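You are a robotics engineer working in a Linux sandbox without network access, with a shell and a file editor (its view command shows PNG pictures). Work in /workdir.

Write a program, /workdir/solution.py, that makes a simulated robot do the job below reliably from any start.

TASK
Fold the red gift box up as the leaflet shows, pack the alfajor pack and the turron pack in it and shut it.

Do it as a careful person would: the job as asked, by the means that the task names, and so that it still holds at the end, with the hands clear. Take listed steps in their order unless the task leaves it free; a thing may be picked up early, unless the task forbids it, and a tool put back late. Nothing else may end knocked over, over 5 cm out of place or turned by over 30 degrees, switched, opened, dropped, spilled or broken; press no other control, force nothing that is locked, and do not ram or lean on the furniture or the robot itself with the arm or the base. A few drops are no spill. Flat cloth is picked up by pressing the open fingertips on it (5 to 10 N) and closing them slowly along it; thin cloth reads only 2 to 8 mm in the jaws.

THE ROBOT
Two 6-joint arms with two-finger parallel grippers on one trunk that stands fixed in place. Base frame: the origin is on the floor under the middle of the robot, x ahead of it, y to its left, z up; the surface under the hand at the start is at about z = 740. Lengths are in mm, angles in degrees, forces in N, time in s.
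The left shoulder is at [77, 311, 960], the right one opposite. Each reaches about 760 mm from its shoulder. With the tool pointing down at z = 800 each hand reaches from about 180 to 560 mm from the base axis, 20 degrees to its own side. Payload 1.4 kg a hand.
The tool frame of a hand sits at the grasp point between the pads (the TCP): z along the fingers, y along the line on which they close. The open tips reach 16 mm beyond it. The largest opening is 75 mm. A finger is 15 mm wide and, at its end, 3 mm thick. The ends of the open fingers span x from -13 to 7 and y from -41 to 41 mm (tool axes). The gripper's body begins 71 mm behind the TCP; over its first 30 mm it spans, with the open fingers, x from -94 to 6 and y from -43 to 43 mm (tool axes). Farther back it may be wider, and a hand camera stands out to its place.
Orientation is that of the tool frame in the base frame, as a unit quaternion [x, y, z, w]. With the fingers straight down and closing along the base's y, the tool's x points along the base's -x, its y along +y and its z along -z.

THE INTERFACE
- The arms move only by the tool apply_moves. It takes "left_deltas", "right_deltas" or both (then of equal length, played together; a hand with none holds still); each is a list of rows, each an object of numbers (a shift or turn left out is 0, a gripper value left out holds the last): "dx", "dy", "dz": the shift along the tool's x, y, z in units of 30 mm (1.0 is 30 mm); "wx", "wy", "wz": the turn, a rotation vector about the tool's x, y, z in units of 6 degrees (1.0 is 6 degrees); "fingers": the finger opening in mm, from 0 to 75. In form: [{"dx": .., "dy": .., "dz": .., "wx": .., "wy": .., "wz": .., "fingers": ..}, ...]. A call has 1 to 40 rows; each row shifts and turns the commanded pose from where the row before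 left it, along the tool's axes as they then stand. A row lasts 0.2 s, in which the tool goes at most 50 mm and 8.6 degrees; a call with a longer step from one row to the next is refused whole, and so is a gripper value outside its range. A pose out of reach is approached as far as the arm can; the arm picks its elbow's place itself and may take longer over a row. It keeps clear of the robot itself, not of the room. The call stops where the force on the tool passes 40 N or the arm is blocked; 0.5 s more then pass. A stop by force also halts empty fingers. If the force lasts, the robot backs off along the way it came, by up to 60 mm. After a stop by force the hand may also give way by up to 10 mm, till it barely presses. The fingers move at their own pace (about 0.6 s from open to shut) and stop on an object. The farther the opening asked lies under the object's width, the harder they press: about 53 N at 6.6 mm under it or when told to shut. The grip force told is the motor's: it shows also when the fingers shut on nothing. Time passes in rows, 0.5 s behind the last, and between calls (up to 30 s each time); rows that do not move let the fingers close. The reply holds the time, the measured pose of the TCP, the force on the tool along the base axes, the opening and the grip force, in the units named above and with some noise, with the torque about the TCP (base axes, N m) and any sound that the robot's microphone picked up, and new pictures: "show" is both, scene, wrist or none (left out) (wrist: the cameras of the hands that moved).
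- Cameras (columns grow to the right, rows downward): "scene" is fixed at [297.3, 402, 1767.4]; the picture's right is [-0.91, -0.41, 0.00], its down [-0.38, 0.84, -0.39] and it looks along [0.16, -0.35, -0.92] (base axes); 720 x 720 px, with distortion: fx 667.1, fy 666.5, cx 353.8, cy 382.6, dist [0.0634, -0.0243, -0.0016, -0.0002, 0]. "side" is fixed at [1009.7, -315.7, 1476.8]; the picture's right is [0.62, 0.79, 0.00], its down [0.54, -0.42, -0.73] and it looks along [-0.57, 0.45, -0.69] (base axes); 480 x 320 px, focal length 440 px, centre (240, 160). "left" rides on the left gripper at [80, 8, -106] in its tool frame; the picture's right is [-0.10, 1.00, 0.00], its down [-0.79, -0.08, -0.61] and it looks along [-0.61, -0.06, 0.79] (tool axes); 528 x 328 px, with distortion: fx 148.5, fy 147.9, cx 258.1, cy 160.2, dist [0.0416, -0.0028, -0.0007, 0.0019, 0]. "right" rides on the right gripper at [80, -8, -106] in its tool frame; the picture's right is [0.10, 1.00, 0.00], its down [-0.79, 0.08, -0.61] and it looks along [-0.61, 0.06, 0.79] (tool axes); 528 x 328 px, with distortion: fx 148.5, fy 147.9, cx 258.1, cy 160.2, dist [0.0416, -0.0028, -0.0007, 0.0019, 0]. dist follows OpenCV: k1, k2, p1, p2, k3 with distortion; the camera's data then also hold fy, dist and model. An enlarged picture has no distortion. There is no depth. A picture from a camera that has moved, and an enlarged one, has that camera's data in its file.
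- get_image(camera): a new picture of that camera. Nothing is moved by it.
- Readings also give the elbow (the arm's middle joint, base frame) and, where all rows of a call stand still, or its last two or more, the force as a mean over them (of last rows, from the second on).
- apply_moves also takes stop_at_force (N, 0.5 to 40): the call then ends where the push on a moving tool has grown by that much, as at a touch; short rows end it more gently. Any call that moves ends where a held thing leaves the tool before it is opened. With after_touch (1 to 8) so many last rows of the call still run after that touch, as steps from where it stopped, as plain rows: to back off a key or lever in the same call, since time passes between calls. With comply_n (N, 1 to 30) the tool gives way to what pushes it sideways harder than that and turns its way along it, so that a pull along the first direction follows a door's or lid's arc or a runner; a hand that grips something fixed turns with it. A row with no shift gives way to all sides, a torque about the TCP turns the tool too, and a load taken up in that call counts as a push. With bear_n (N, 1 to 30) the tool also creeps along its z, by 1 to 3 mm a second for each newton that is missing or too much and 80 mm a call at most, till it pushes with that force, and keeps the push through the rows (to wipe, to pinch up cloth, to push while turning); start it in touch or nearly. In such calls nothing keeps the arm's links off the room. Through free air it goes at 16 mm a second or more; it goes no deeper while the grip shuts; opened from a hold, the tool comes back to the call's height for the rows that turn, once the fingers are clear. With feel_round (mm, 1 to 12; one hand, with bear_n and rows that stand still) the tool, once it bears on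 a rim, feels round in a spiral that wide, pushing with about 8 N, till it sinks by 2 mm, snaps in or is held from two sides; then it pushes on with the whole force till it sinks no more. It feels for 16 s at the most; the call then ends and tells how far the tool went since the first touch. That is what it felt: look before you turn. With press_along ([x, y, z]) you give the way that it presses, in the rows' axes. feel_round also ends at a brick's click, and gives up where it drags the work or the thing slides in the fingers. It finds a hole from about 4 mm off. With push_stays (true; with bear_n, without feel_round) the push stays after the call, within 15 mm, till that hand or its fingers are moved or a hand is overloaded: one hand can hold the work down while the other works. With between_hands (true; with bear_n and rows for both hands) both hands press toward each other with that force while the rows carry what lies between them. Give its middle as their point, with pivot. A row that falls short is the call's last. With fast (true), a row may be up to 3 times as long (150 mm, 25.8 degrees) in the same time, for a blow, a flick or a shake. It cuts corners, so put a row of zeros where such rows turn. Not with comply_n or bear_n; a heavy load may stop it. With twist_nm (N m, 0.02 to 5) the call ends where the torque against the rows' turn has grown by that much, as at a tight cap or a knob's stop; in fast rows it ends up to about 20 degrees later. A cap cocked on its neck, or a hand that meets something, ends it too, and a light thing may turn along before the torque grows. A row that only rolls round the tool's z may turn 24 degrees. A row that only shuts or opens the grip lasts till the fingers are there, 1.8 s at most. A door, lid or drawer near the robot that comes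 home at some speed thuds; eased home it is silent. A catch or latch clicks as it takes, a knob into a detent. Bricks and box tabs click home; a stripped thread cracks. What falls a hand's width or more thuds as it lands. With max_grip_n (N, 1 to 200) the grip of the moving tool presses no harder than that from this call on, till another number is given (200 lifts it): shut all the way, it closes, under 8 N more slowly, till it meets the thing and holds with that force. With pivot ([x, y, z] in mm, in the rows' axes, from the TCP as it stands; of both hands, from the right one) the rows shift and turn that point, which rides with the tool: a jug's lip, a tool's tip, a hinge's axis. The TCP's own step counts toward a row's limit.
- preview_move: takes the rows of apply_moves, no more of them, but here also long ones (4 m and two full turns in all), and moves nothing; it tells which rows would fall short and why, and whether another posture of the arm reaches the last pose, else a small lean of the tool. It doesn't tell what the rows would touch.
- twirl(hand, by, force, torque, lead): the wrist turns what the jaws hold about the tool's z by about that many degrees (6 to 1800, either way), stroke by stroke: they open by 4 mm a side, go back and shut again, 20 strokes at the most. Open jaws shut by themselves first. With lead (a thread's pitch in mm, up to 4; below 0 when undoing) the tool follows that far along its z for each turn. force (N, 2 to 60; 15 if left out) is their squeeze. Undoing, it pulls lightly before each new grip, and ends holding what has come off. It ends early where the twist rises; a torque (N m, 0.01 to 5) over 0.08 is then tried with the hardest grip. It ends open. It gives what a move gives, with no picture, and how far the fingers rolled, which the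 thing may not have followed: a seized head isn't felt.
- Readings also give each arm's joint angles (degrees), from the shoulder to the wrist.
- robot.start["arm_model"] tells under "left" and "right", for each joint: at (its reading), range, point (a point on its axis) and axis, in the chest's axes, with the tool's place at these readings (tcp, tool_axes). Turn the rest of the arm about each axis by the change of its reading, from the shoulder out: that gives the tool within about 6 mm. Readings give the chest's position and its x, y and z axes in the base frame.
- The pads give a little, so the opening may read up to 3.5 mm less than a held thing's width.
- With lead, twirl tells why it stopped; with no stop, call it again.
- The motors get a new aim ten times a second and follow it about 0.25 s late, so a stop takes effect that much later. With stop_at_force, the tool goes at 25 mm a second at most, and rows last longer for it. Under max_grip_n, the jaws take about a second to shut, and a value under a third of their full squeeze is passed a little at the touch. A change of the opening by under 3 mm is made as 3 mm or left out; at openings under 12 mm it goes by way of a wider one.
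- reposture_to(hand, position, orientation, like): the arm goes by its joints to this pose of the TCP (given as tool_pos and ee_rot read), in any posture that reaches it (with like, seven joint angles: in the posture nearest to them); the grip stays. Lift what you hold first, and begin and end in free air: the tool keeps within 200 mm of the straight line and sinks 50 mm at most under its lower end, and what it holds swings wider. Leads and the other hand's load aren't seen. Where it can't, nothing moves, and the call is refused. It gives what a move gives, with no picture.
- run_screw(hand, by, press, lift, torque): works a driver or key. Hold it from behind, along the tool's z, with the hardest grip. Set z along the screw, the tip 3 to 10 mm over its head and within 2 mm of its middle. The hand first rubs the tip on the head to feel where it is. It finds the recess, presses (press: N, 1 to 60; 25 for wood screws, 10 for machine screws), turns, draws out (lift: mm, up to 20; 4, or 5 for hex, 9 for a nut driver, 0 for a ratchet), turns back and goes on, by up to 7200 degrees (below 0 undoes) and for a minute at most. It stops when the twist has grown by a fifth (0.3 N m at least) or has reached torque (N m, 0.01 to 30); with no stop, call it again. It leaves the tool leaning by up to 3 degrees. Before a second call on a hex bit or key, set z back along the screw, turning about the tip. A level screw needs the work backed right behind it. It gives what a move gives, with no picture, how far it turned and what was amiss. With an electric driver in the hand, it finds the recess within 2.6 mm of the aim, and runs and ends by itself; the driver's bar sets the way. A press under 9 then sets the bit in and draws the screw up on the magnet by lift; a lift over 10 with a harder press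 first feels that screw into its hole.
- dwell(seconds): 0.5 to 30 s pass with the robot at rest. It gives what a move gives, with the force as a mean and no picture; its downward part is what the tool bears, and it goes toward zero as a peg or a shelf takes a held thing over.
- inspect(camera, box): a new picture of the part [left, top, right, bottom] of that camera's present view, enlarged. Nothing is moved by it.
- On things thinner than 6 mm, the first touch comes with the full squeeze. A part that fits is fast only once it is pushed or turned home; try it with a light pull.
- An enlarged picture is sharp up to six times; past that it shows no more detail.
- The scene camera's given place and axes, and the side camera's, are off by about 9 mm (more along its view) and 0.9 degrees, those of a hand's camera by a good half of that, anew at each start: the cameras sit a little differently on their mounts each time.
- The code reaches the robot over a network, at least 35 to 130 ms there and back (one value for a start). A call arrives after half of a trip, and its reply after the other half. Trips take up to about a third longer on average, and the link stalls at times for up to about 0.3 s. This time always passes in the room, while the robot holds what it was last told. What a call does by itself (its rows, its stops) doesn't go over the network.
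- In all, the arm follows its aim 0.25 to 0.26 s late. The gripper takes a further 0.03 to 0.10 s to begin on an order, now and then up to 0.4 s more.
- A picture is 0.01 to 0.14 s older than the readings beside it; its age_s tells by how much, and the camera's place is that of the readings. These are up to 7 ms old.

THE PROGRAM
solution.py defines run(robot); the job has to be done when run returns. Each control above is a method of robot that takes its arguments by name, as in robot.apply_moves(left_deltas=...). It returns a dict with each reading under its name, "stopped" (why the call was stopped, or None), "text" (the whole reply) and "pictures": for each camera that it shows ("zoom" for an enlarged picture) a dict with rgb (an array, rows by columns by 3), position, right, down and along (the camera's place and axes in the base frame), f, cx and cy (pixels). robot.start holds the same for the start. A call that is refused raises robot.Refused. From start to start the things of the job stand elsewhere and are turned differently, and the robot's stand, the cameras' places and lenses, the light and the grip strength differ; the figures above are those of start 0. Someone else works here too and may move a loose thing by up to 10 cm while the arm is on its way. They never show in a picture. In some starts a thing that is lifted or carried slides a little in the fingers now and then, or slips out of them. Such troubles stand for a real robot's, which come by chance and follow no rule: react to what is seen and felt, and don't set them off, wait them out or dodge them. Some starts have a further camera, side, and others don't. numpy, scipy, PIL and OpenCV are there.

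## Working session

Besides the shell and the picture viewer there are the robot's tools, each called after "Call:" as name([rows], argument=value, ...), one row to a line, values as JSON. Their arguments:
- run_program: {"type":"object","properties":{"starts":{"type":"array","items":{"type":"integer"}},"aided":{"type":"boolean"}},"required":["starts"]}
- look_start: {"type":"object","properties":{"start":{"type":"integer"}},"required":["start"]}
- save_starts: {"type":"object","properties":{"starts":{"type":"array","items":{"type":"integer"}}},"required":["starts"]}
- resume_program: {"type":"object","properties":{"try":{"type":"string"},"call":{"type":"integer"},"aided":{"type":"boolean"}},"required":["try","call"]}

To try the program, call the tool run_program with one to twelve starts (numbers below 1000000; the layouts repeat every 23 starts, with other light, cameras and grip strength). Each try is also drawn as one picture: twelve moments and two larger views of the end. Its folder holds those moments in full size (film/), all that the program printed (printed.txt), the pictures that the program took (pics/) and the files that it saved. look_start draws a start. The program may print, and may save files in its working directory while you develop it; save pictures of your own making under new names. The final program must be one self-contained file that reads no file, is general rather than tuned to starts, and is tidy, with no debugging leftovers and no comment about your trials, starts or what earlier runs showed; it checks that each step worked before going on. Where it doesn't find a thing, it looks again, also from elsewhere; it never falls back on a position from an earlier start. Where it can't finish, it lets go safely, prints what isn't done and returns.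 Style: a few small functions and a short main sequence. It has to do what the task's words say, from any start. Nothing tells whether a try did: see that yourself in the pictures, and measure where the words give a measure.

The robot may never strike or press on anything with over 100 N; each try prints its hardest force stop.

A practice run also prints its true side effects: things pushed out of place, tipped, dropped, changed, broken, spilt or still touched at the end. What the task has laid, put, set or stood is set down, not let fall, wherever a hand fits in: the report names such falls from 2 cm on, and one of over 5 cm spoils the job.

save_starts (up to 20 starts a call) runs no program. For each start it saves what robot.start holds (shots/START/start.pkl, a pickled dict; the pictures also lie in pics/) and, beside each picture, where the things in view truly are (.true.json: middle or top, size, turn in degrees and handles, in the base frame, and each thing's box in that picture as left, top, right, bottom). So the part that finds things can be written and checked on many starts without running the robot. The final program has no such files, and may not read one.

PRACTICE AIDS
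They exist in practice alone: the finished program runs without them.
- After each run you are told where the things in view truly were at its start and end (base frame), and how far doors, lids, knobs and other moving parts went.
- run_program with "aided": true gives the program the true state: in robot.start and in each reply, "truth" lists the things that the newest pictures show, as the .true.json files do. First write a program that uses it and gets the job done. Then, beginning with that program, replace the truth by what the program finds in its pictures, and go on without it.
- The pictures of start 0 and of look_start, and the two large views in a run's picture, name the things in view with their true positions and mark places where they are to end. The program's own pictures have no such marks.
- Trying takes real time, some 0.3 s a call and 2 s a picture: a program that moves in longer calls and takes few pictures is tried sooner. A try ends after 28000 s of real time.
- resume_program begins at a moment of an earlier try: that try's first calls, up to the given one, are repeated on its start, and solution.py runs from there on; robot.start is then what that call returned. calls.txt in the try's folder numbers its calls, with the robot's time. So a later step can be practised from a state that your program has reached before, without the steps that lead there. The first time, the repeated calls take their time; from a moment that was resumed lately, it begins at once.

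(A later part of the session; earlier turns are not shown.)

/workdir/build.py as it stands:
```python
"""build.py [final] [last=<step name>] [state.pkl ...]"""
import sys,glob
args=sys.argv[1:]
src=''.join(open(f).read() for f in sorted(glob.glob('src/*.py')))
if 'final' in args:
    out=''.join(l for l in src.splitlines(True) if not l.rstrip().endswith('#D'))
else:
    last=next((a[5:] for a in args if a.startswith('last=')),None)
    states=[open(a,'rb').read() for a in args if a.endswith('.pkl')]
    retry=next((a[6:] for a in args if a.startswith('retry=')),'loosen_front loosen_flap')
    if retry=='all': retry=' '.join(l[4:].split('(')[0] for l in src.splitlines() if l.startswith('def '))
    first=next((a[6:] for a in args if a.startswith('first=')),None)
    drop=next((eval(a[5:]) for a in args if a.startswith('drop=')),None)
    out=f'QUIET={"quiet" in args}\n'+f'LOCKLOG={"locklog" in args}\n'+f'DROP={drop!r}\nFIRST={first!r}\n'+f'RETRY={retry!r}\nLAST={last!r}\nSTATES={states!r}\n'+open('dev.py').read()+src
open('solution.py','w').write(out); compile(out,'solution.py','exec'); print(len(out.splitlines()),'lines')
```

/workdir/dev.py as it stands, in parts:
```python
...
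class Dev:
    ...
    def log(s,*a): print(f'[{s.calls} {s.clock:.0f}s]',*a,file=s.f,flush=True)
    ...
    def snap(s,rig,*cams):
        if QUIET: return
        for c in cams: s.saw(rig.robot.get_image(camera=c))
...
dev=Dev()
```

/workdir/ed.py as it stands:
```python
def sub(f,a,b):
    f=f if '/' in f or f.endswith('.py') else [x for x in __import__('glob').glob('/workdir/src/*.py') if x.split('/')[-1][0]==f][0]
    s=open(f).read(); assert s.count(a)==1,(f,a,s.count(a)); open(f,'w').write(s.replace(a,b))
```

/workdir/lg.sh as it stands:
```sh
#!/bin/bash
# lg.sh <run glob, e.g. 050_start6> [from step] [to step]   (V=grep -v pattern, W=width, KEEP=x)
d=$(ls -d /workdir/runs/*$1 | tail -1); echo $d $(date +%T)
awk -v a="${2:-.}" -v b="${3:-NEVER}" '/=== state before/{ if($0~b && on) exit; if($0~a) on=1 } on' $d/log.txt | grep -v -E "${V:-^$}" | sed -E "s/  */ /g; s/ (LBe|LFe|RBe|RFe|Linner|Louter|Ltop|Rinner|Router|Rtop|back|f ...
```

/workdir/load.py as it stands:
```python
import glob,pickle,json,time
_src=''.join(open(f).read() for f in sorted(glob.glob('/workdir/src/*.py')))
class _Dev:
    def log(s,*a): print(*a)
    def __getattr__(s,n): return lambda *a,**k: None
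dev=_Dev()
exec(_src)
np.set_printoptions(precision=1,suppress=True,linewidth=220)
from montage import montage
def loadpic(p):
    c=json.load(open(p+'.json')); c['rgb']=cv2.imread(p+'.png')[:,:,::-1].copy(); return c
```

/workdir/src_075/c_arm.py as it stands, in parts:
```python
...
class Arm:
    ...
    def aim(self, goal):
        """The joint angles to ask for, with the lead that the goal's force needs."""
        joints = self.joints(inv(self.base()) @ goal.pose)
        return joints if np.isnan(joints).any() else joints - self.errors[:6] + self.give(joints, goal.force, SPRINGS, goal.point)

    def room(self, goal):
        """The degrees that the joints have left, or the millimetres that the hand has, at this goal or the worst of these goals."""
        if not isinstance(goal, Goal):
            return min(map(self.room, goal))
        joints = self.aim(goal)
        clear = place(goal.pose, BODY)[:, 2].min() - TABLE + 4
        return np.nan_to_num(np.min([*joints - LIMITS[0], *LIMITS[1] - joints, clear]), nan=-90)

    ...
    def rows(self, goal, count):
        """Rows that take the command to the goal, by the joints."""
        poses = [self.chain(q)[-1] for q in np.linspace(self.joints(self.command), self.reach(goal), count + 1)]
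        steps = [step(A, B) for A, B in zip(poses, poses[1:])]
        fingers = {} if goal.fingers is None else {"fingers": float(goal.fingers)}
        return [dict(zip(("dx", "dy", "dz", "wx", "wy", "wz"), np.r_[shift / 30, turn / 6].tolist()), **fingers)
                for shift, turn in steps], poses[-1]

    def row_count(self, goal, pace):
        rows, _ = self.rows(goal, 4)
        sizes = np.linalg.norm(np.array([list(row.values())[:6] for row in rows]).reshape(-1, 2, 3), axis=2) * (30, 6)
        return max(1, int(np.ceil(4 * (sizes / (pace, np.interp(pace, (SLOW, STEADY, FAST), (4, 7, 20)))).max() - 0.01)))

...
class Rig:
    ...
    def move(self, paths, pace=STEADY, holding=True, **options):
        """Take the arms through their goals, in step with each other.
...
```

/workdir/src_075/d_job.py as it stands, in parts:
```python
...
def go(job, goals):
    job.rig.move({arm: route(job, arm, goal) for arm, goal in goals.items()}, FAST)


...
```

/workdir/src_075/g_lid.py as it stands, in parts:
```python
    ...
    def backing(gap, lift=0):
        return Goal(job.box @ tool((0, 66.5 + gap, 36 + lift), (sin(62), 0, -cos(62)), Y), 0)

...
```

```bash
cd /workdir && W=190 ./lg.sh 075_start218 lead_wings_in | head -100; ls runs/075_start218 runs/075_start218/film
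```

```text
/workdir/runs/075_start218 08:32:18
[359 625s] === state before lead_wings_in call 359
[360 629s] L tip [493.1 193.5 932.6] off [-0.3 0.7 0.9] F [-2.1 -0.6 0.2] w 47.0 g 0
[360 629s] R tip [489.1 -59.4 934.1] off [-0.8 -0.2 2.3] F [-0.3 -0.9 1.2] w 46.7 g 0
[361 629s] truth ([447.0, 67.0, 741.0], -90.0, 0) Linner=99 Lwing=63 Ltop=81 Rinner=98 Rwing=56 Rtop=81 flap=59
[361 629s] scene fit [447.9 66.2] -90.9 [186, 186, 186] {'lid': 3}
[363 631s] truth ([447.0, 67.0, 741.0], -90.0, 0) Linner=99 Lwing=63 Ltop=81 Rinner=98 Rwing=56 Rtop=81 flap=59
[365 632s] truth ([447.0, 67.0, 741.0], -90.0, 0) Linner=99 Lwing=63 Ltop=81 Rinner=98 Rwing=56 Rtop=81 flap=59
[365 632s] hand fit [447.6 65. ] -91.4 229 {'lid': 3}
[366 635s] L tip [496.2 134.7 883.6] off [-1.1 2. -3.1] F [-1.4 1.1 0.7] w 38.1 g 1
[366 635s] R tip [492. -9.6 884.4] off [-2. -4.5 -2.3] F [-0.8 -2.1 -0.1] w 37.8 g 0
[367 639s] !! stopped in row 14 (left hand): the held thing left the tool; the commanded pose is now the measured one
[367 639s] L tip [439. 138.3 843.4] off [11.2 -1.2 13.7] F [0.7 0.6 0.7] w 24.6 g 1
[367 639s] R tip [431.8 -12. 838. ] off [7.6 -3.6 8.2] F [0.1 -0.8 0.8] w 27.0 g 0
[368 640s] L tip [435.2 140. 839.4] off [7.4 0.5 9.6] F [1.2 0.4 2.1] w 25.1 g 3
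[368 640s] R tip [427.4 -11.1 832.6] off [3.2 -2.6 2.9] F [-0.1 -2.5 0.8] w 27.0 g 0
[370 651s] L tip [438. 179.5 933.9] off [-1.1 -0.7 -5. ] F [-0.1 0.5 0.2] w 41.6 g 0
[370 651s] R tip [432.1 -48.3 936.3] off [-1.4 1.4 -2.5] F [0.5 0.4 -1. ] w 42.1 g 0
[371 651s] truth ([439.0, 73.0, 741.0], -92.0, 0) Linner=99 Lwing=87 Ltop=81 lid=35 Rinner=98 Rwing=87 Rtop=81 flap=52
[371 651s] scene fit [439.5 72. ] -91.9 [141, 141, 141] {}
[372 653s] R tip [429.9 -119.1 850.6] off [-3.2 -1.2 0.6] F [0. -1.1 1.4] w 75.1 g 0
[374 654s] truth ([439.0, 73.0, 741.0], -92.0, 0) Linner=99 Lwing=87 Ltop=81 lid=35 Rinner=98 Rwing=87 Rtop=81 flap=52
[375 654s] truth ([439.0, 73.0, 741.0], -92.0, 0) Linner=99 Lwing=87 Ltop=81 lid=35 Rinner=98 Rwing=87 Rtop=81 flap=52
[375 654s] side look [440.2 72.2] -92.1 280 {'lid': 37, 'flap': 52}
[375 654s] === state before shut_lid call 375
[376 658s] L tip [534.2 71.3 822.6] off [-2.4 2.7 -3.4] F [0.3 0.5 0.2] w 0.0 g 36
[377 660s] L tip [498.2 68.4 770.8] off [-2.4 -1.6 -5.2] F [-0.5 -0.2 -0.6] w 0.0 g 36
[378 661s] R tip [430.8 -114.9 851.9] off [2.7 2.5 1.9] F [-0.7 -0.3 0.6] w 75.1 g 0
[380 662s] truth ([419.0, 72.0, 741.0], -90.0, 0) Linner=99 Lwing=87 Ltop=81 lid=35 Rinner=98 Rwing=87 Rtop=81
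[381 662s] truth ([419.0, 72.0, 741.0], -90.0, 0) Linner=99 Lwing=87 Ltop=81 lid=35 Rinner=98 Rwing=87 Rtop=81
[381 662s] side look [419.8 71.5] -90.9 251 {'lid': 53, 'flap': 39}
[382 665s] R tip [378.8 82. 903.1] off [1. -0.2 -0.9] F [2.1 2. 0.7] w 75.1 g 0
[383 668s] R tip [430.6 87.2 874.2] off [21.2 5.5 18.1] F [-1.1 0.1 6.9] w 58.1 g 49
[384 673s] R tip [436.5 114.5 882.8] off [55.6 32.4 53.7] F [-6.2 -9.8 30.5] w 57.0 g 43
[385 675s] R tip [411.4 103.4 842.1] off [47. 21. 36.2] F [-7.4 -7.8 29.6] w 75.3 g 2
[386 677s] L tip [523.1 67.5 839.7] off [-3.2 -2.4 -6.3] F [-1.8 0. -0.4] w 0.0 g 36
[388 683s] R tip [417.7 102.4 890.5] off [1. 0.1 -0.8] F [0.8 1.1 -0.3] w 74.8 g 0
[389 685s] L tip [234.3 478.1 953.3] off [3.8 -4.8 -6.7] F [0.7 0.1 0.3] w 0.0 g 36
[390 685s] truth ([435.0, 90.0, 741.0], -94.0, 0) Linner=98 Lwing=87 Ltop=81 lid=34 Rinner=98 Rwing=87 Rtop=81 flap=61
[390 685s] scene fit [436. 88.8] -94.6 [29, 29, 117] {}
[391 688s] R tip [421.3 -98.3 849.9] off [0.7 2.3 -0.1] F [-0.5 0.2 0.6] w 74.8 g 0
[393 689s] truth ([438.0, 84.0, 741.0], -90.0, 0) Lwing=78 lid=20 Rinner=98 Rwing=78 Rtop=81 flap=63
[394 689s] truth ([438.0, 84.0, 741.0], -90.0, 0) Lwing=78 lid=20 Rinner=98 Rwing=78 Rtop=81 flap=63
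[394 689s] side look [438.9 82.9] -91.2 478 {'lid': 19, 'flap': 63}
[394 689s] FAILED shut_lid the lid is not shut
[395 691s] L tip [235.2 477.4 948.8] off [1.2 -0.5 -3.6] F [1.3 0.6 0.6] w 15.1 g 0
[395 691s] R tip [419.6 -96.9 848.3] off [-0.1 1.3 -0.4] F [0. -0.6 0.7] w 74.8 g 0
[396 692s] L tip [233.2 476.6 974.1] off [-1.1 -0.5 -4.7] F [-0.4 0.7 -1.1] w 15.1 g 0
[397 693s] L tip [229.7 481.5 957.1] off [-0.8 -1.3 -2.9] F [0.4 0. 1.4] w 15.1 g 0
[398 694s] R tip [399. -145.2 873.1] off [0.8 0.8 -1.9] F [1.3 -0.7 -0.1] w 74.8 g 0
[399 697s] R tip [232.8 -480.7 956.3] off [2.3 2.1 -3.7] F [0.2 0.2 0.3] w 74.8 g 0
[400 697s] truth ([438.0, 84.0, 741.0], -90.0, 0) Linner=98 Lwing=78 Ltop=81
[400 697s] scene fit [439.1 82.8] -91.6 [220, 220, 218] {}
[401 700s] L tip [528.5 82.7 831. ] off [-7.1 2.6 5. ] F [0.1 1.1 -0.2] w 0.0 g 40
[402 702s] L tip [495. 81.5 769.9] off [-4.7 0.4 -6.1] F [-0.9 -0.1 -1.3] w 0.0 g 39
[403 704s] R tip [430.3 -108. 851.5] off [1.4 -1. 1.5] F [0. -0.3 1.3] w 74.8 g 0
[405 705s] truth ([419.0, 83.0, 741.0], -89.0, 0) Linner=98 Lwing=78 Ltop=81 lid=21 Rinner=98 Rwing=78 Rtop=81
[406 705s] truth ([419.0, 83.0, 741.0], -89.0, 0) Linner=98 Lwing=78 Ltop=81 lid=21 Rinner=98 Rwing=78 Rtop=81
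[406 705s] side look [420.3 81.9] -89.9 313 {'lid': 16, 'flap': 67}
[407 708s] R tip [446.2 89.6 972.4] off [-1.2 -2.3 -2.7] F [-2.6 -2.1 -1.9] w 74.8 g 0
[408 711s] R tip [444. 93.9 889.4] off [-0.7 2. 3.6] F [-3.5 -0.4 3.1] w 43.2 g 1
[409 715s] !! stopped in row 18 (right hand): the held thing left the tool; the commanded pose is now the measured one
[409 715s] R tip [410.3 96.8 852.7] off [29.2 5. 23.5] F [1.3 1.1 2.6] w 38.9 g 5
[410 720s] R tip [390.1 98.7 837. ] off [8.9 6.9 7.9] F [1.5 1.4 3.1] w 50.2 g 3
[411 722s] R tip [370.5 93.9 809.5] off [5.9 2.1 3.5] F [0. -1.8 10.3] w 75.1 g 0
[412 724s] L tip [526. 81.2 844.7] off [-0.8 -0.8 -1.3] F [-1.5 0.5 1.3] w 0.0 g 39
[414 730s] R tip [368.5 90.9 863.9] off [0.1 -1.5 -1.8] F [-0.1 -0.2 -0.2] w 75.1 g 0
[415 732s] L tip [230.3 478.6 960. ] off [-0.2 -4.2 0. ] F [-0.2 -0.9 -0.5] w 0.0 g 40
[416 732s] truth ([400.0, 82.0, 741.0], -88.0, 0) Linner=98 Lwing=88 Ltop=81 lid=59 Rinner=86 Rwing=88 Rtop=94 flap=68
[416 732s] scene fit [400.5 81.3] -89.0 [97, 97, 101] {}
[417 735s] R tip [406.1 -111.4 852.3] off [2.3 -2.7 2.3] F [0.4 -0.2 0.6] w 75.1 g 0
[419 736s] truth ([400.0, 82.0, 741.0], -88.0, 0) Lwing=88 lid=59 Rinner=86 Rwing=88 Rtop=94 flap=68
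[420 736s] truth ([400.0, 82.0, 741.0], -88.0, 0) Lwing=88 lid=59 Rinner=86 Rwing=88 Rtop=94 flap=68
[420 736s] side look [399.4 81.1] -87.9 304 {'lid': 61, 'flap': 65}
[420 736s] FAILED shut_lid the lid is not shut
[421 738s] L tip [230.5 481. 957.6] off [0. 2.1 -1. ] F [0. 0.3 -0.4] w 15.1 g 0
[421 738s] R tip [404.2 -110.4 850.3] off [-1.2 0.7 -1.2] F [-0.8 0.2 -0.3] w 75.1 g 0
[422 739s] L tip [231.3 484.3 987.3] off [0.7 3.3 -0.3] F [-0.8 0. -0.9] w 15.1 g 0
[423 741s] L tip [230.6 487. 962.7] off [0.1 4.2 2.7] F [-0.9 0.3 -0.4] w 15.1 g 0
[424 742s] R tip [385.8 -160.8 874.7] off [-2.4 0.7 -2.7] F [0.8 0.5 -1.4] w 75.1 g 0
[425 744s] R tip [229.7 -482.7 961.5] off [-0.8 0.1 1.5] F [-0.8 -0.4 0.4] w 75.1 g 0
[426 744s] truth ([400.0, 82.0, 741.0], -88.0, 0) Linner=98 Lwing=88 Ltop=81 flap=68
[426 744s] scene fit [398.5 81.1] -88.7 [141, 141, 142] {}
[427 748s] L tip [491.9 87.3 823.8] off [-3.1 4. -2.2] F [-2.8 -0.6 1. ] w 0.0 g 39
[428 750s] L tip [459.7 84.7 773.2] off [0.8 2.2 -2.8] F [2.1 -0.5 -0.1] w 0.0 g 39
[429 752s] R tip [396.8 -105.3 846.7] off [-0.9 3.6 -3.3] F [0.2 0.1 0.5] w 75.1 g 0
[431 753s] truth ([394.0, 81.0, 741.0], -87.0, 0) Linner=98 Lwing=88 Ltop=81 lid=59 Rinner=86 Rwing=88 Rtop=94
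[432 753s] truth ([394.0, 81.0, 741.0], -87.0, 0) Linner=98 Lwing=88 Ltop=81 lid=59 Rinner=86 Rwing=88 Rtop=94
[432 753s] side look [395.7 80.7] -87.0 249 {'lid': 62, 'flap': 64}
[433 757s] R tip [343.1 89.4 885.9] off [-1.4 1.4 0.6] F [1.2 1.7 0.4] w 75.1 g 0
[434 760s] R tip [382.1 88.1 850.8] off [-2.6 -2. -5.3] F [-1.8 -0.5 0.7] w 43.5 g 1
[435 764s] R tip [354.3 88. 825.7] off [-2. -0.6 -3.5] F [-1.4 -1.8 1. ] w 49.7 g 0
[436 766s] R tip [340.9 86.3 803.3] off [1.2 -1.4 -2.6] F [0.4 -0.8 9.5] w 74.5 g 0
[437 768s] L tip [502.1 86.2 841.2] off [0.1 -0.1 -4.8] F [0.3 0.2 -0.5] w 0.0 g 39
[439 774s] R tip [338.2 84.3 857.8] off [-1.2 -0.6 -2.7] F [0.8 0.8 -1.2] w 74.5 g 0
[440 776s] L tip [231.9 487.6 961.2] off [1.4 4.7 1.2] F [-0.9 0. 0.3] w 0.0 g 39
[441 776s] truth ([392.0, 81.0, 741.0], -87.0, 0) Linner=98 Lwing=89 Ltop=81 lid=91 Rinner=86 Rwing=89 Rtop=94 flap=88
[441 776s] scene fit [393. 80.5] -87.6 [107, 107, 109] {}
[442 779s] R tip [401.9 -110.4 847.8] off [1. -1. -2.2] F [0.5 -0.2 0.7] w 74.5 g 0
[444 780s] truth ([392.0, 81.0, 741.0], -87.0, 0) Lwing=89 lid=91 Rinner=86 Rwing=89 Rtop=94 flap=88
runs/075_start218:
calls.txt
film
film.png
log.txt
look_026_scene.pkl
look_049_scene.pkl
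look_050_scene.pkl
look_052_scene.pkl
look_063_scene.pkl
look_065_scene.pkl
look_072_scene.pkl
look_074_scene.pkl
look_081_scene.pkl
look_083_scene.pkl
look_090_scene.pkl
look_092_scene.pkl
look_099_scene.pkl
look_101_scene.pkl
look_108_scene.pkl
look_111_scene.pkl
look_113_left.pkl
look_122_scene.pkl
look_124_left.pkl
look_133_scene.pkl
look_147_scene.pkl
look_150_scene.pkl
look_158_scene.pkl
look_161_scene.pkl
look_164_scene.pkl
look_166_left.pkl
look_173_scene.pkl
look_175_left.pkl
look_188_scene.pkl
look_190_left.pkl
look_192_scene.pkl
look_194_scene.pkl
look_196_right.pkl
look_209_scene.pkl
look_211_right.pkl
look_214_scene.pkl
look_220_scene.pkl
look_222_left.pkl
look_228_scene.pkl
look_230_right.pkl
look_260_scene.pkl
look_262_left.pkl
look_268_scene.pkl
look_272_left.pkl
look_272_right.pkl
look_283_scene.pkl
look_303_scene.pkl
look_309_scene.pkl
look_311_scene.pkl
look_319_scene.pkl
look_325_scene.pkl
look_327_scene.pkl
look_329_scene.pkl
look_331_right.pkl
look_337_scene.pkl
look_339_right.pkl
look_340_scene.pkl
look_342_scene.pkl
look_346_left.pkl
look_346_right.pkl
look_355_scene.pkl
look_359_left.pkl
look_359_right.pkl
look_361_scene.pkl
look_365_left.pkl
look_365_right.pkl
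look_371_scene.pkl
look_375_side.pkl
look_375_sidescene.pkl
look_381_side.pkl
look_381_sidescene.pkl
look_390_scene.pkl
look_394_side.pkl
look_394_sidescene.pkl
look_400_scene.pkl
look_406_side.pkl
look_406_sidescene.pkl
look_416_scene.pkl
look_420_side.pkl
look_420_sidescene.pkl
look_426_scene.pkl
look_432_side.pkl
look_432_sidescene.pkl
look_441_scene.pkl
look_445_side.pkl
look_445_sidescene.pkl
pics
printed.txt
solution.py
state_close_left_side.pkl
state_close_right_side.pkl
state_end.pkl
state_fold_flap.pkl
state_fold_left_ears.pkl
state_fold_right_ears.pkl
state_fold_wings.pkl
state_lead_wings_in.pkl
state_learn_arms.pkl
state_loosen_flap.pkl
state_loosen_front.pkl
state_pack_alfajor.pkl
state_pack_turron.pkl
state_raise_back_wall.pkl
state_raise_front_wall.pkl
state_shut_lid.pkl
state_survey.pkl

runs/075_start218/film:
00_0s.png
01_78s.png
02_198s.png
03_299s.png
04_379s.png
05_517s.png
06_561s.png
07_589s.png
08_651s.png
09_689s.png
10_754s.png
11_783s.png
```

```bash
cd /workdir && cat look.py; ls runs/075_start218/pics | tail -40; sed -n 372,384p runs/075_start218/calls.txt | cut -c1-200
```

```text
"""look.py run call[_cam] ... : montage of kept looks with the model drawn"""
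exec(open('load.py').read())
import sys
def load_look(p):
    d=pickle.load(open(p,'rb')); rgb=cv2.imdecode(d['jpg'],1)[...,::-1].astype(np.float32)
    v=View.__new__(View); vars(v).update(d['view']); v.rgb=rgb; r,g,b=np.moveaxis(rgb,2,0)
    v.red=(r-g)/(r+g+20); v.warm=(r-b)/(r+b+20); v.card=np.where(v.red>0.28,1.0,np.where(v.red>0.03,-1.0,0.0))
    if 'scene' in p:
        for a,T in zip((Arm('left',1),Arm('right',-1)),d['reads']): v.overlook(np.array(a.chain(a.joints(T)))[:,:3,3],70)
    return v,d
def draw(v,box,angles,col=(0,255,0),im=None):
    im=np.ascontiguousarray(v.rgb[...,::-1].astype(np.uint8)) if im is None else im
    for n,F in fold(box,angles).items():
        if n: cv2.polylines(im,[np.int32(v.project(place(F,np.linspace(OUTLINES[n],np.roll(OUTLINES[n],-1,0),5,axis=1).reshape(-1,3))).clip(-3000,3000))],True,col,1)
    return im
if __name__=='__main__' and sys.argv[0].endswith('look.py'):
    ims=[]; run=None
    for a in sys.argv[1:]:
        if 'start' in a: run=a; continue
        for p in sorted(glob.glob(f'runs/{run}/look_{int(a):03d}_*.pkl')):
            v,d=load_look(p); im=draw(v,d['box'],d['angles'])
            if 'scene' in p:
                c=v.project(d['box'][:3,3]); h=int(v.focal[0]*380/np.linalg.norm(d['box'][:3,3]-v.pose[:3,3])); im=cv2.copyMakeBorder(im,500,500,500,500,0)[int(c[1])+500-h:int(c[1])+500+h,int(c[0])+500-h:int(c[0])+500+h]; im=cv2.resize(im,(528,528))
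            im=cv2.copyMakeBorder(im,0,528-im.shape[0],0,0,0); cv2.putText(im,p[5:-4],(4,14),0,0.5,(255,255,0),1); ims.append(im)
    n=min(3,len(ims)); ims+=[ims[0]*0]*(-len(ims)%n)
    cv2.imwrite('/tmp/m.png',np.vstack([np.hstack(ims[i:i+n]) for i in range(0,len(ims),n)]))
402_scene.json
402_scene.png
405_right.json
405_right.png
406_scene.json
406_scene.png
411_right.json
411_right.png
412_scene.json
412_scene.png
421_scene.json
421_scene.png
424_right.json
424_right.png
425_scene.json
425_scene.png
431_scene.json
431_scene.png
436_right.json
436_right.png
437_scene.json
437_scene.png
447_scene.json
447_scene.png
450_right.json
450_right.png
451_scene.json
451_scene.png
457_scene.json
457_scene.png
462_right.json
462_right.png
463_scene.json
463_scene.png
472_scene.json
472_scene.png
475_right.json
475_right.png
476_scene.json
476_scene.png
372 653.0 s apply_moves
373 654.1 s dwell
374 654.2 s get_image
375 654.2 s get_image
376 657.7 s apply_moves
377 659.9 s apply_moves
378 661.1 s apply_moves
379 662.1 s dwell
380 662.2 s get_image
381 662.3 s get_image
382 665.2 s apply_moves
383 668.2 s apply_moves
384 672.7 s apply_moves
```

```bash
cd /workdir && cat dev.py; grep -h -A6 "before shut_lid" runs/07[2-5]*/log.txt | grep -E "truth|L tip" | cut -c1-110 | head -5; for d in runs/07[45]*; do echo -n "${d##*/} "; awk '/before shut_lid/{on=1} /truth/{ if(!on) last=$0; else if(!p){print substr(last,index(last,"(["),34), "->", substr($0,index($0,"(["),34); p=1} }' $d/log.txt; echo; done | grep -v '^$'
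```

```text
# dev-only helper, pasted in front of the program by build.py
import json as _json, pickle as _pickle, time as _time, numpy as _np
_np.set_printoptions(precision=1,suppress=True,linewidth=220)
def short(k): return k.replace(' wall','').replace('wall ','').replace('left ','L').replace('right ','R').replace('front ear','Fe').replace('back ear','Be').replace('lid wing','wing').replace('tuck ','')
class Dev:
    def __init__(s):
        s.f=open('log.txt','w'); s.calls=0; s.truth={}; s.clock=0; s.n=0; s.retry=RETRY; s.left={}; s.step=''
    def log(s,*a): print(f'[{s.calls} {s.clock:.0f}s]',*a,file=s.f,flush=True)
    def wrap(s,robot):
        class W:
            start=robot.start; Refused=robot.Refused
            def __getattr__(w,n):
                def f(**kw):
                    cut=s.cut(kw) if DROP and n=='apply_moves' else None
                    r=getattr(robot,n)(**kw)
                    if cut: r=dict(r,stopped=f'stopped in row {cut}: the held thing left the tool (FORCED)'); s.log('!! forced drop',s.step,cut)
                    pass; s.calls+=1; s.clock=r.get('clock',s.clock)
                    for t in r.get('truth') or []: s.truth[t['name'].replace('red gift box ','')]=dict(t,call=s.calls)
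                    for l in r['text'].split('\n'):
                        if any(k in l for k in('short','stopped','sound','click','heard','thud')): s.log('!!',l[:230])
                    return r
                return f
        return W()
    def cut(s,kw):
        if not s.step.startswith('pack') or 'right_deltas' not in kw: return
        rows=kw['right_deltas']
        if s.step not in s.left: s.left[s.step]=int(_np.random.default_rng(int(s.clock*1000)).integers(*DROP))
        import inspect
        if s.left[s.step]<0 or inspect.stack()[3].function!='put_pack' or 'max_grip_n' in kw: return
        k=s.left[s.step]; s.left[s.step]-=len(rows)
        if k<len(rows):
            kw['right_deltas']=rows[:k+1]+[dict(rows[min(k+1,len(rows)-1)],fingers=56.),dict(dx=0,fingers=56.)]; return k+1
    def moved(s,rig,paths,reply):
        for arm in paths:
            T=arm.true(force=arm.force); g=paths[arm][-1].pose
            s.log('   ',arm.name[0].upper(),'tip',place(T,(1,0,16)),'off',place(T,(1,0,16))-place(g,(1,0,16)),'F',arm.force,'w',arm.opening,'g',round(reply[arm.name+'_grasp_force']))
    def saw(s,reply):
        T={k:t for k,t in s.truth.items() if t['call']==s.calls}
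        if T and any(abs(t.get('now',0))>0.9 for t in T.values()):
            b=T.get('red gift box')
            s.log('    truth',(b['centre'],b['yaw'],b['tilt']) if b else '',' '.join(f"{short(k)}={t['now']:.0f}" for k,t in sorted(T.items()) if abs(t.get('now',0))>1.9))
    def packs(s):
        for k,t in s.truth.items():
            if ('alfajor' in k or 'turron' in k) and t['call']==s.calls: s.log('    truth',k,t.get('centre') or t.get('top'),t.get('yaw'),t.get('tilt'))
    def keep(s,job,cam,v,free):
        d={k:x for k,x in vars(v).items() if k not in('rgb','red','warm','card')}
        _pickle.dump(dict(view=d,jpg=cv2.imencode('.jpg',v.rgb[...,::-1].astype('uint8'),[cv2.IMWRITE_JPEG_QUALITY,97,cv2.IMWRITE_JPEG_SAMPLING_FACTOR,0x111111])[1],box=job.box,angles=job.angles,free=list(free),reads=[a.read for a in job.rig.arms],tools=[a.true() for a in job.rig.arms],truth=s.truth,step=s.step),open(f'look_{s.calls:03d}_{cam}.pkl','wb'))
    def lock(s,rig,arm):
        if not LOCKLOG: return
        t={x['name'].replace('red gift box ',''):x.get('now') for x in rig.robot.get_image(camera='left').get('truth') or []}
        o,tp,i=(t.get(arm.name+k,_np.nan) for k in(' outer wall',' wall top',' inner wall'))
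        a=_np.radians(_np.cumsum([o-90,tp,i])); L=_np.array([65.1,6.8,62.9])
        s.log(f"      lock {o} {tp} {i} u {L@_np.sin(a):.2f} z {1.5+L@_np.cos(a):.2f} walls {t.get('front wall')} {t.get('back wall')}")
        if tp>79.6: rig.clicks=max(rig.clicks,2+2*(arm is rig.left))
    def snap(s,rig,*cams):
        if QUIET: return
        for c in cams: s.saw(rig.robot.get_image(camera=c))
    def zoom(s,rig,point,mm=160,cam='scene'):
        if QUIET or cam not in rig.robot.start['pictures'] and cam not in s.cams: return
        v=s.cams[cam]; u,w=v.project(point); h=v.focal[0]*mm/_np.linalg.norm(point-v.pose[:3,3]); H,W=v.red.shape
        s.saw(rig.robot.inspect(camera=cam,box=[int(max(0,u-h)),int(max(0,w-h)),int(min(W,u+h)),int(min(H,w+h))]))
    def save(s,name,job):
        rig=job.rig; s.step=name
        st=dict(calls=s.calls,name=name,clicks=rig.clicks,scene=rig.scene_pose,arms=[{k:v for k,v in vars(a).items()} for a in rig.arms],job={k:v for k,v in vars(job).items() if k!='rig'},
                cams={k:{a:b for a,b in vars(v).items() if a not in('rgb','red','warm','card')}|{'shape':v.red.shape} for k,v in s.cams.items()})
        _pickle.dump(st,open(f'state_{name}.pkl','wb')); s.log('=== state before',name,'call',s.calls)
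    def begin(s,job,steps):
        rig=job.rig; r=rig.robot.start
        s.cams={k:View(p) for k,p in (r.get('pictures') or {}).items() if k in('scene','side')}
        first=0
        if r['clock']>1:
            key=_np.r_[r['left_tool_pos'],r['right_tool_pos']]
            st=min((_pickle.loads(b) for b in STATES),key=lambda t:_np.linalg.norm(_np.r_[t['arms'][0]['read'][:3,3],t['arms'][1]['read'][:3,3]]-key))
            rig.scene_pose=st['scene']; rig.clicks=st.get('clicks',2*(st['name']=='close_left_side')); s.calls=st['calls']
            for a,d in zip(rig.arms,st['arms']):
                vars(a).update(d)
                if 'drops' in d: a.drop=_np.median(a.__dict__.pop('drops') or [0])
            vars(job).update(st['job']); first=[n for n,_ in steps].index(FIRST or st['name'])
            for k,d in st['cams'].items():
                v=View.__new__(View); vars(v).update(d); v.red=_np.zeros(d['shape']); s.cams[k]=v
        last=[n for n,_ in steps].index(LAST)+1 if LAST else len(steps)
        return steps[first:last]
dev=Dev()
[415 648s]     truth ([427.0, 80.0, 741.0], -91.0, 0) LFe=90 Linner=96 Lwing=87 Louter=90 Ltop=84 lid=34 RFe=9
[417 650s]     truth ([427.0, 80.0, 741.0], -91.0, 0) Linner=96 Lwing=87 Louter=90 Ltop=84 lid=34 RBe=90 RFe=9
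[418 650s]     truth ([427.0, 80.0, 741.0], -91.0, 0) Linner=96 Lwing=87 Louter=90 Ltop=84 lid=34 RBe=90 RFe=9
[332 567s]     truth ([437.0, 65.0, 741.0], -86.0, 0) LFe=90 Linner=99 Lwing=87 Louter=90 Ltop=80 lid=33 RFe=9
[334 569s]     truth ([437.0, 65.0, 741.0], -86.0, 0) Lwing=87 Louter=90 Ltop=80 lid=33 RBe=90 RFe=90 Rinner=9
074_start196 ([448.0, 69.0, 741.0], -91.0, 0) L -> ([443.0, 68.0, 741.0], -90.0, 0) b
074_start197 ([451.0, 71.0, 741.0], -92.0, 0) L -> ([446.0, 71.0, 741.0], -91.0, 0) b
074_start198 ([443.0, 70.0, 741.0], -88.0, 0) L -> ([440.0, 69.0, 741.0], -86.0, 0) b
074_start199 ([451.0, 132.0, 741.0], -81.0, 0)  -> ([443.0, 131.0, 741.0], -81.0, 0) 
074_start200 ([441.0, 67.0, 741.0], -88.0, 0) L -> ([434.0, 67.0, 741.0], -86.0, 0) b
074_start201 ([432.0, 68.0, 741.0], -87.0, 0) L -> ([429.0, 68.0, 741.0], -86.0, 0) b
074_start202 ([442.0, 70.0, 741.0], -90.0, 0) L -> ([438.0, 69.0, 741.0], -89.0, 0) b
074_start203 ([440.0, 70.0, 741.0], -88.0, 0) L -> ([435.0, 69.0, 741.0], -87.0, 0) b
074_start204 ([440.0, 67.0, 741.0], -86.0, 0) L -> ([434.0, 66.0, 741.0], -85.0, 0) b
074_start205 ([445.0, 65.0, 741.0], -87.0, 0) L -> ([443.0, 64.0, 741.0], -86.0, 0) b
074_start206 ([440.0, 71.0, 741.0], -85.0, 0) L -> ([437.0, 70.0, 741.0], -84.0, 0) b
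074_start207 ([441.0, 73.0, 741.0], -88.0, 0) L -> ([438.0, 73.0, 741.0], -88.0, 0) b
075_start208 ([451.0, 75.0, 741.0], -86.0, 0) L -> ([447.0, 74.0, 741.0], -85.0, 0) b
075_start209 ([438.0, 56.0, 741.0], -85.0, 0) L -> ([433.0, 55.0, 741.0], -84.0, 0) b
075_start210 ([441.0, 118.0, 741.0], -89.0, 0)  -> ([437.0, 118.0, 741.0], -88.0, 0) 
075_start211 ([455.0, 86.0, 741.0], -88.0, 0) L -> ([451.0, 85.0, 741.0], -87.0, 0) b
075_start212 ([446.0, 64.0, 741.0], -89.0, 0) L -> ([442.0, 63.0, 741.0], -88.0, 0) b
075_start213 ([454.0, 63.0, 741.0], -88.0, 0) L -> ([452.0, 62.0, 741.0], -87.0, 0) b
075_start214 ([430.0, 77.0, 741.0], -83.0, 0) L -> ([427.0, 77.0, 741.0], -82.0, 0) b
075_start215 ([449.0, 73.0, 741.0], -91.0, 0) L -> ([432.0, 72.0, 741.0], -89.0, 0) b
075_start216 ([454.0, 70.0, 741.0], -87.0, 0) L -> ([451.0, 69.0, 741.0], -86.0, 0) b
075_start217 ([443.0, 73.0, 741.0], -89.0, 0) L -> ([439.0, 72.0, 741.0], -88.0, 0) b
075_start218 ([439.0, 73.0, 741.0], -92.0, 0) L -> ([419.0, 72.0, 741.0], -90.0, 0) b
075_start224 ([446.0, 56.0, 741.0], -92.0, 0) L -> ([440.0, 56.0, 741.0], -91.0, 0) b
```

```bash
cd /workdir && export OMP_NUM_THREADS=1 && python3 look.py 075_start218 375 381 && W=170 ./lg.sh 075_start215 shut_lid | head -12
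```

```text
/workdir/runs/075_start215 08:32:48
[333 622s] === state before shut_lid call 333
[333 622s] stretched left [-6.8 79.9 30. 60.8 61.8 -12.8] [0. -0. 0. 0.1 -0.8 0. ]
[334 626s] L tip [536.9 82. 818.9] off [-2.1 1.9 -2.8] F [0. 0.2 0.6] w 0.0 g 41
[334 626s] stretched left [-6.8 85.5 30. 55.1 61.7 -12.9] [0. -0. 0. 0. -0.8 0. ]
[334 626s] stretched left [-6.8 85.5 30. 55.1 61.7 -12.9] [0. -0. 0. 0. -0.8 0. ]
[335 628s] L tip [512.3 78.6 780.2] off [6. -1.1 4.2] F [-1.7 0. 0.9] w 0.0 g 41
[336 629s] R tip [444. -110.2 851.3] off [2.4 0.5 1.3] F [0.7 -0.4 0. ] w 75.0 g 0
[338 630s] truth ([432.0, 72.0, 741.0], -89.0, 0) Linner=98 Lwing=87 Ltop=81 lid=35 Rinner=98 Rwing=87 Rtop=82
[339 630s] truth ([432.0, 72.0, 741.0], -89.0, 0) Linner=98 Lwing=87 Ltop=81 lid=35 Rinner=98 Rwing=87 Rtop=82
[339 630s] side look [430. 77.6] -88.3 293 {'lid': 38, 'flap': 111}
[340 634s] R tip [411.8 88.4 938.9] off [0.2 0.6 -0.6] F [-2. -1.9 -2.2] w 75.0 g 0
```

View /tmp/m.png

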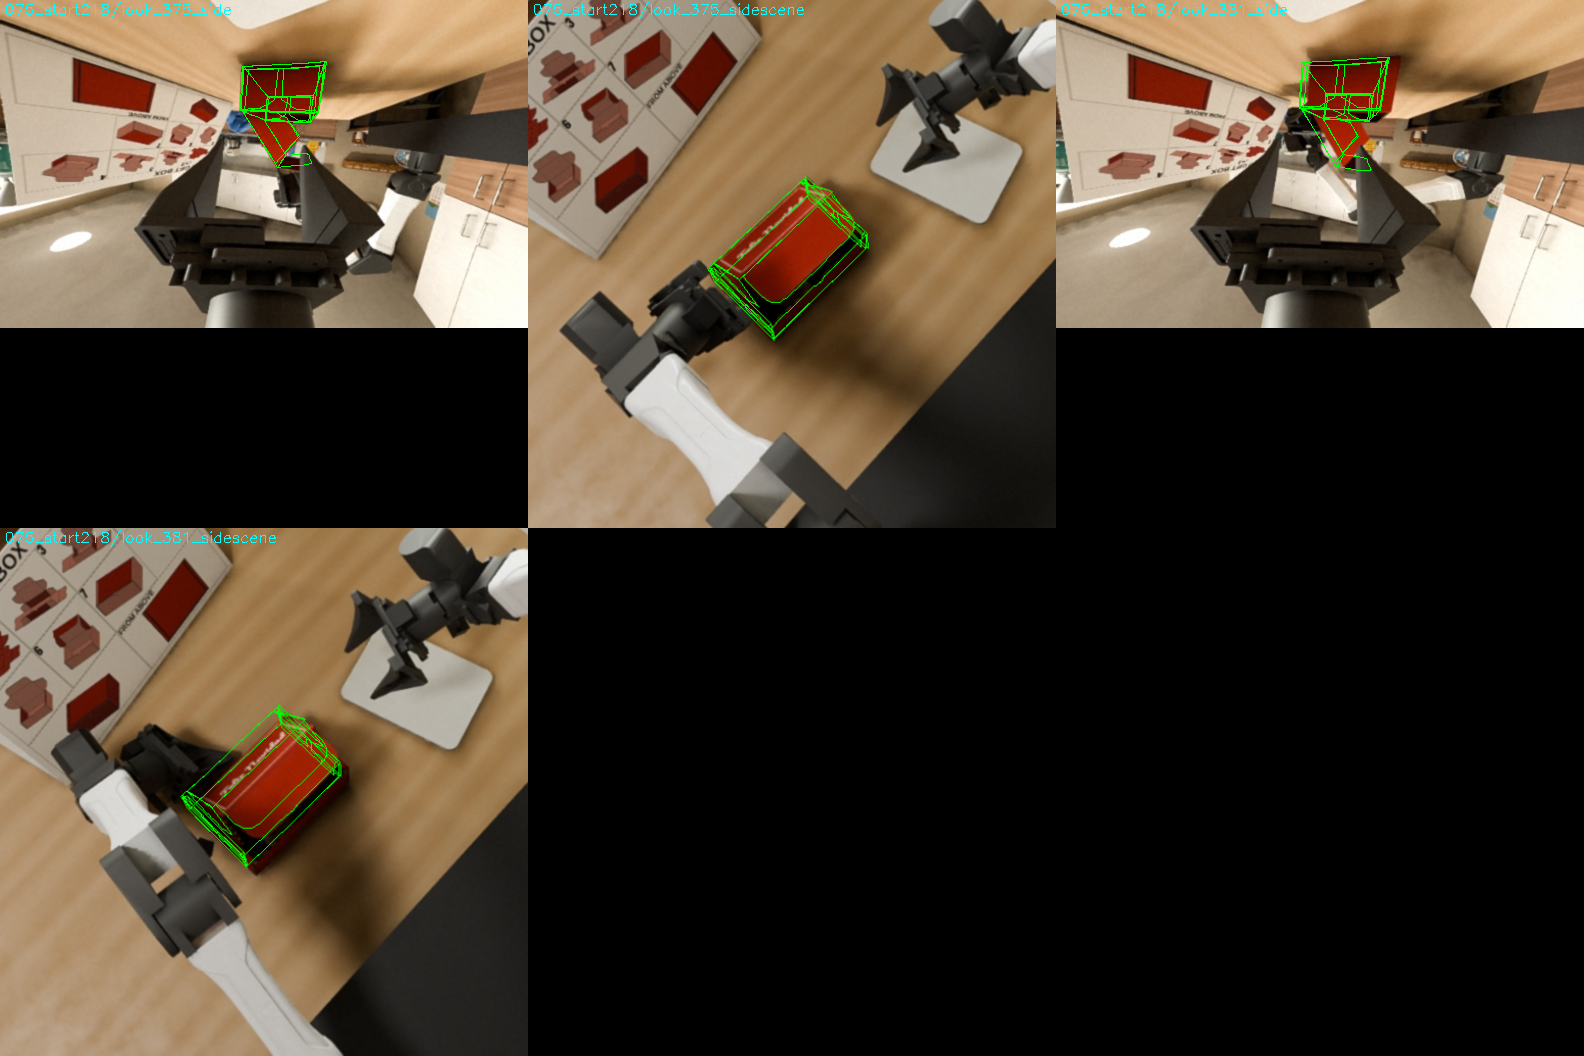

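```bash
cd /workdir && export OMP_NUM_THREADS=1 && python3 - <<'E'
from ed import sub
sub('g','''    go(job, {left: backing(30, 50)})
    rig.move({left: [backing(30), backing(10), backing(-6)]}, 15)
''','''    go(job, {left: backing(30, 50)})
    dev.snap(rig, "scene")  #D
    for gap in (30, 10, -6):  #D
        rig.move({left: [backing(gap)]}, 15)  #D
        dev.snap(rig, "scene", "left")  #D
    return  #D
    rig.move({left: [backing(30), backing(10), backing(-6)]}, 15)
''')
E
python3 build.py retry=none runs/075_start218/state_shut_lid.pkl
```

```text
1749 lines
```

Call:
resume_program(try="075_start218", call=375, aided=true)

```text
start 218: the program ran to its end; ended at 661 s after 11 calls; force stops 0; side effects: sweet box back is still touched; picture: runs/076_start218/film.png
truly, at the start (base frame, mm): red gift box middle [354.0, 145.0, 741.0], turned -111.0 degrees; alfajor pack middle [429.0, -187.0, 758.0], turned 105.0 degrees; red gift box inside top [358.0, 143.0, 743.0], turned -111.0 degrees; turron pack middle [342.0, -210.0, 758.0], turned 105.0 degrees; red gift box right front ear middle [228.0, 69.0, 741.0], turned to -0.0 degrees (shut 90.0, open 0.0); red gift box right outer wall middle [308.0, 27.0, 741.0], turned to -0.0 degrees (shut 90.0, open 0.0); red gift box front wall middle [269.0, 178.0, 741.0], turned to 0.0 degrees (shut 90.0, open 0.0); red gift box right wall top middle [295.0, -6.0, 741.0], turned to 0.0 degrees (shut 90.0, open 0.0); red gift box right inner wall middle [282.0, -39.0, 741.0], turned to 0.0 degrees (shut 90.0, open 0.0); red gift box right back ear middle [396.0, 4.0, 741.0], turned to 0.0 degrees (shut 90.0, open 0.0); red gift box back wall middle [439.0, 111.0, 741.0], turned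 to -0.0 degrees (shut 90.0, open 0.0); red gift box left front ear middle [312.0, 286.0, 741.0], turned to -0.0 degrees (shut 90.0, open 0.0); red gift box left outer wall middle [400.0, 262.0, 741.0], turned to -0.0 degrees (shut 90.0, open 0.0); red gift box right lid wing middle [485.0, -20.0, 741.0], turned to 0.0 degrees (shut 90.0, open 0.0); red gift box left wall top middle [413.0, 296.0, 741.0], turned to 0.0 degrees (shut 90.0, open 0.0); red gift box left back ear middle [480.0, 220.0, 741.0], turned to 0.0 degrees (shut 90.0, open 0.0)
truly, at the end (base frame, mm): red gift box middle [436.0, 73.0, 741.0], turned -91.0 degrees; alfajor pack middle [440.0, 102.0, 753.0], turned 0.0 degrees; red gift box inside top [440.0, 73.0, 743.0], turned -91.0 degrees; turron pack middle [439.0, 40.0, 753.0], turned 0.0 degrees; red gift box back wall middle [494.0, 72.0, 774.0], turned to 91.2 degrees (shut 90.0, open 0.0); red gift box left back ear middle [469.0, 163.0, 772.0], turned to 89.5 degrees (shut 90.0, open 0.0); red gift box lid middle [460.0, 73.0, 853.0], turned to 34.9 degrees (shut 90.0, open 0.0); red gift box left inner wall middle [437.0, 160.0, 776.0], turned to 98.6 degrees (shut 90.0, open 0.0); red gift box left outer wall middle [437.0, 167.0, 774.0], turned to 89.6 degrees (shut 90.0, open 0.0); red gift box left wall top middle [437.0, 163.0, 807.0], turned to 80.7 degrees (shut 90.0, open 0.0); red gift box right back ear middle [466.0, -17.0, 772.0], turned to 89.5 degrees (shut 90.0, open 0.0); red gift box left lid wing middle [441.0, 156.0, 839.0], turned to 87.2 degrees (shut 90.0, open 0.0); red gift box right inner wall middle [434.0, -13.0, 776.0], turned to 98.2 degrees (shut 90.0, open 0.0); red gift box right outer wall middle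 [434.0, -20.0, 774.0], turned to 89.6 degrees (shut 90.0, open 0.0); red gift box right lid wing middle [438.0, -10.0, 839.0], turned to 87.2 degrees (shut 90.0, open 0.0); red gift box right wall top middle [434.0, -17.0, 807.0], turned to 81.1 degrees (shut 90.0, open 0.0)
truly, parts that move: red gift box right front ear turns from 90 (shut) to 0 (open) degrees: -0 at the start, -11.4 to 133 on the way, 89.5 at the end; red gift box right outer wall turns from 90 (shut) to 0 (open) degrees: -0 at the start, -0.1 to 93.7 on the way, 89.6 at the end; red gift box front wall turns from 90 (shut) to 0 (open) degrees: 0 at the start, 0 to 140.4 on the way, 89.4 at the end; red gift box right wall top turns from 90 (shut) to 0 (open) degrees: 0 at the start, -0.2 to 98.6 on the way, 81.1 at the end; red gift box right inner wall turns from 90 (shut) to 0 (open) degrees: 0 at the start, 0 to 111.2 on the way, 98.2 at the end; red gift box right back ear turns from 90 (shut) to 0 (open) degrees: 0 at the start, -8.4 to 127.1 on the way, 89.5 at the end; red gift box back wall turns from 90 (shut) to 0 (open) degrees: -0 at the start, -0.1 to 139 on the way, 91.2 at the end; red gift box left front ear turns from 90 (shut) to 0 (open) degrees: -0 at the start, -11.4 to 138.4 on the way, 89.5 at the end
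```

```bash
cd /workdir && export OMP_NUM_THREADS=1 && W=150 ./lg.sh 076_start218 | head -20; cp src_075/g_lid.py src/g_lid.py; python3 - <<'E'
from ed import sub
sub('g','''    rig.move({left: [backing(30), backing(10), backing(-6)]}, 15)
''','''    for g_ in (backing(30), backing(10), backing(-6)): dev.log(left.aim(g_), left.room(g_))  #D
    c_ = left.command  #D
    for g_ in (backing(30), backing(10), backing(-6)):  #D
        r_, left.command = left.rows(g_, left.row_count(g_, 15))  #D
        dev.log(np.array([list(r.values()) for r in r_]) * (30, 30, 30, 6, 6, 6, 1))  #D
    left.command = c_  #D
    rig.move({left: [backing(30), backing(10), backing(-6)]}, 15)
    dev.snap(rig, "scene", "left")  #D
    return  #D
''')
E
python3 build.py retry=none runs/075_start218/state_shut_lid.pkl
```

```text
/workdir/runs/076_start218 08:46:52
[375 0s] === state before shut_lid call 375
[376 657s] L tip [534. 70.8 823.3] off [-2.6 2.2 -2.7] F [-1.9 0.8 0.3] w 0.0 g 36
[377 657s] truth ([439.0, 73.0, 741.0], -92.0, 0) Linner=99 Lwing=87 Ltop=81 lid=35 Rinner=98 Rwing=87 Rtop=81
[378 658s] L tip [536.8 68.9 775.2] off [0.2 0.2 -0.8] F [-0.6 0.5 0.6] w 0.0 g 36
[379 658s] truth ([439.0, 73.0, 741.0], -92.0, 0) Linner=99 Lwing=87 Ltop=81 lid=35 Rinner=98 Rwing=87 Rtop=81
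[380 658s] truth ([439.0, 73.0, 741.0], -92.0, 0) Linner=99 Lwing=87 Ltop=81 lid=35 Rinner=98 Rwing=87 Rtop=81
[381 660s] L tip [516.8 68.7 773.9] off [0.2 -0.7 -2.1] F [-0.5 1. 0.3] w 0.0 g 36
[382 660s] truth ([437.0, 73.0, 741.0], -91.0, 0) Linner=99 Lwing=87 Ltop=81 lid=35 Rinner=98 Rwing=87 Rtop=81
[383 660s] truth ([437.0, 73.0, 741.0], -91.0, 0) Linner=99 Lwing=87 Ltop=81 lid=35 Rinner=98 Rwing=87 Rtop=81
[384 661s] L tip [502.2 69.4 772.8] off [1.6 -0.6 -3.2] F [3.4 0.9 -0.6] w 0.0 g 35
[385 661s] truth ([436.0, 73.0, 741.0], -91.0, 0) Linner=99 Lwing=87 Ltop=81 lid=35 Rinner=98 Rwing=87 Rtop=81
[386 661s] truth ([436.0, 73.0, 741.0], -91.0, 0) Linner=99 Lwing=87 Ltop=81 lid=35 Rinner=98 Rwing=87 Rtop=81
[386 661s] === state before end call 386
1752 lines
```

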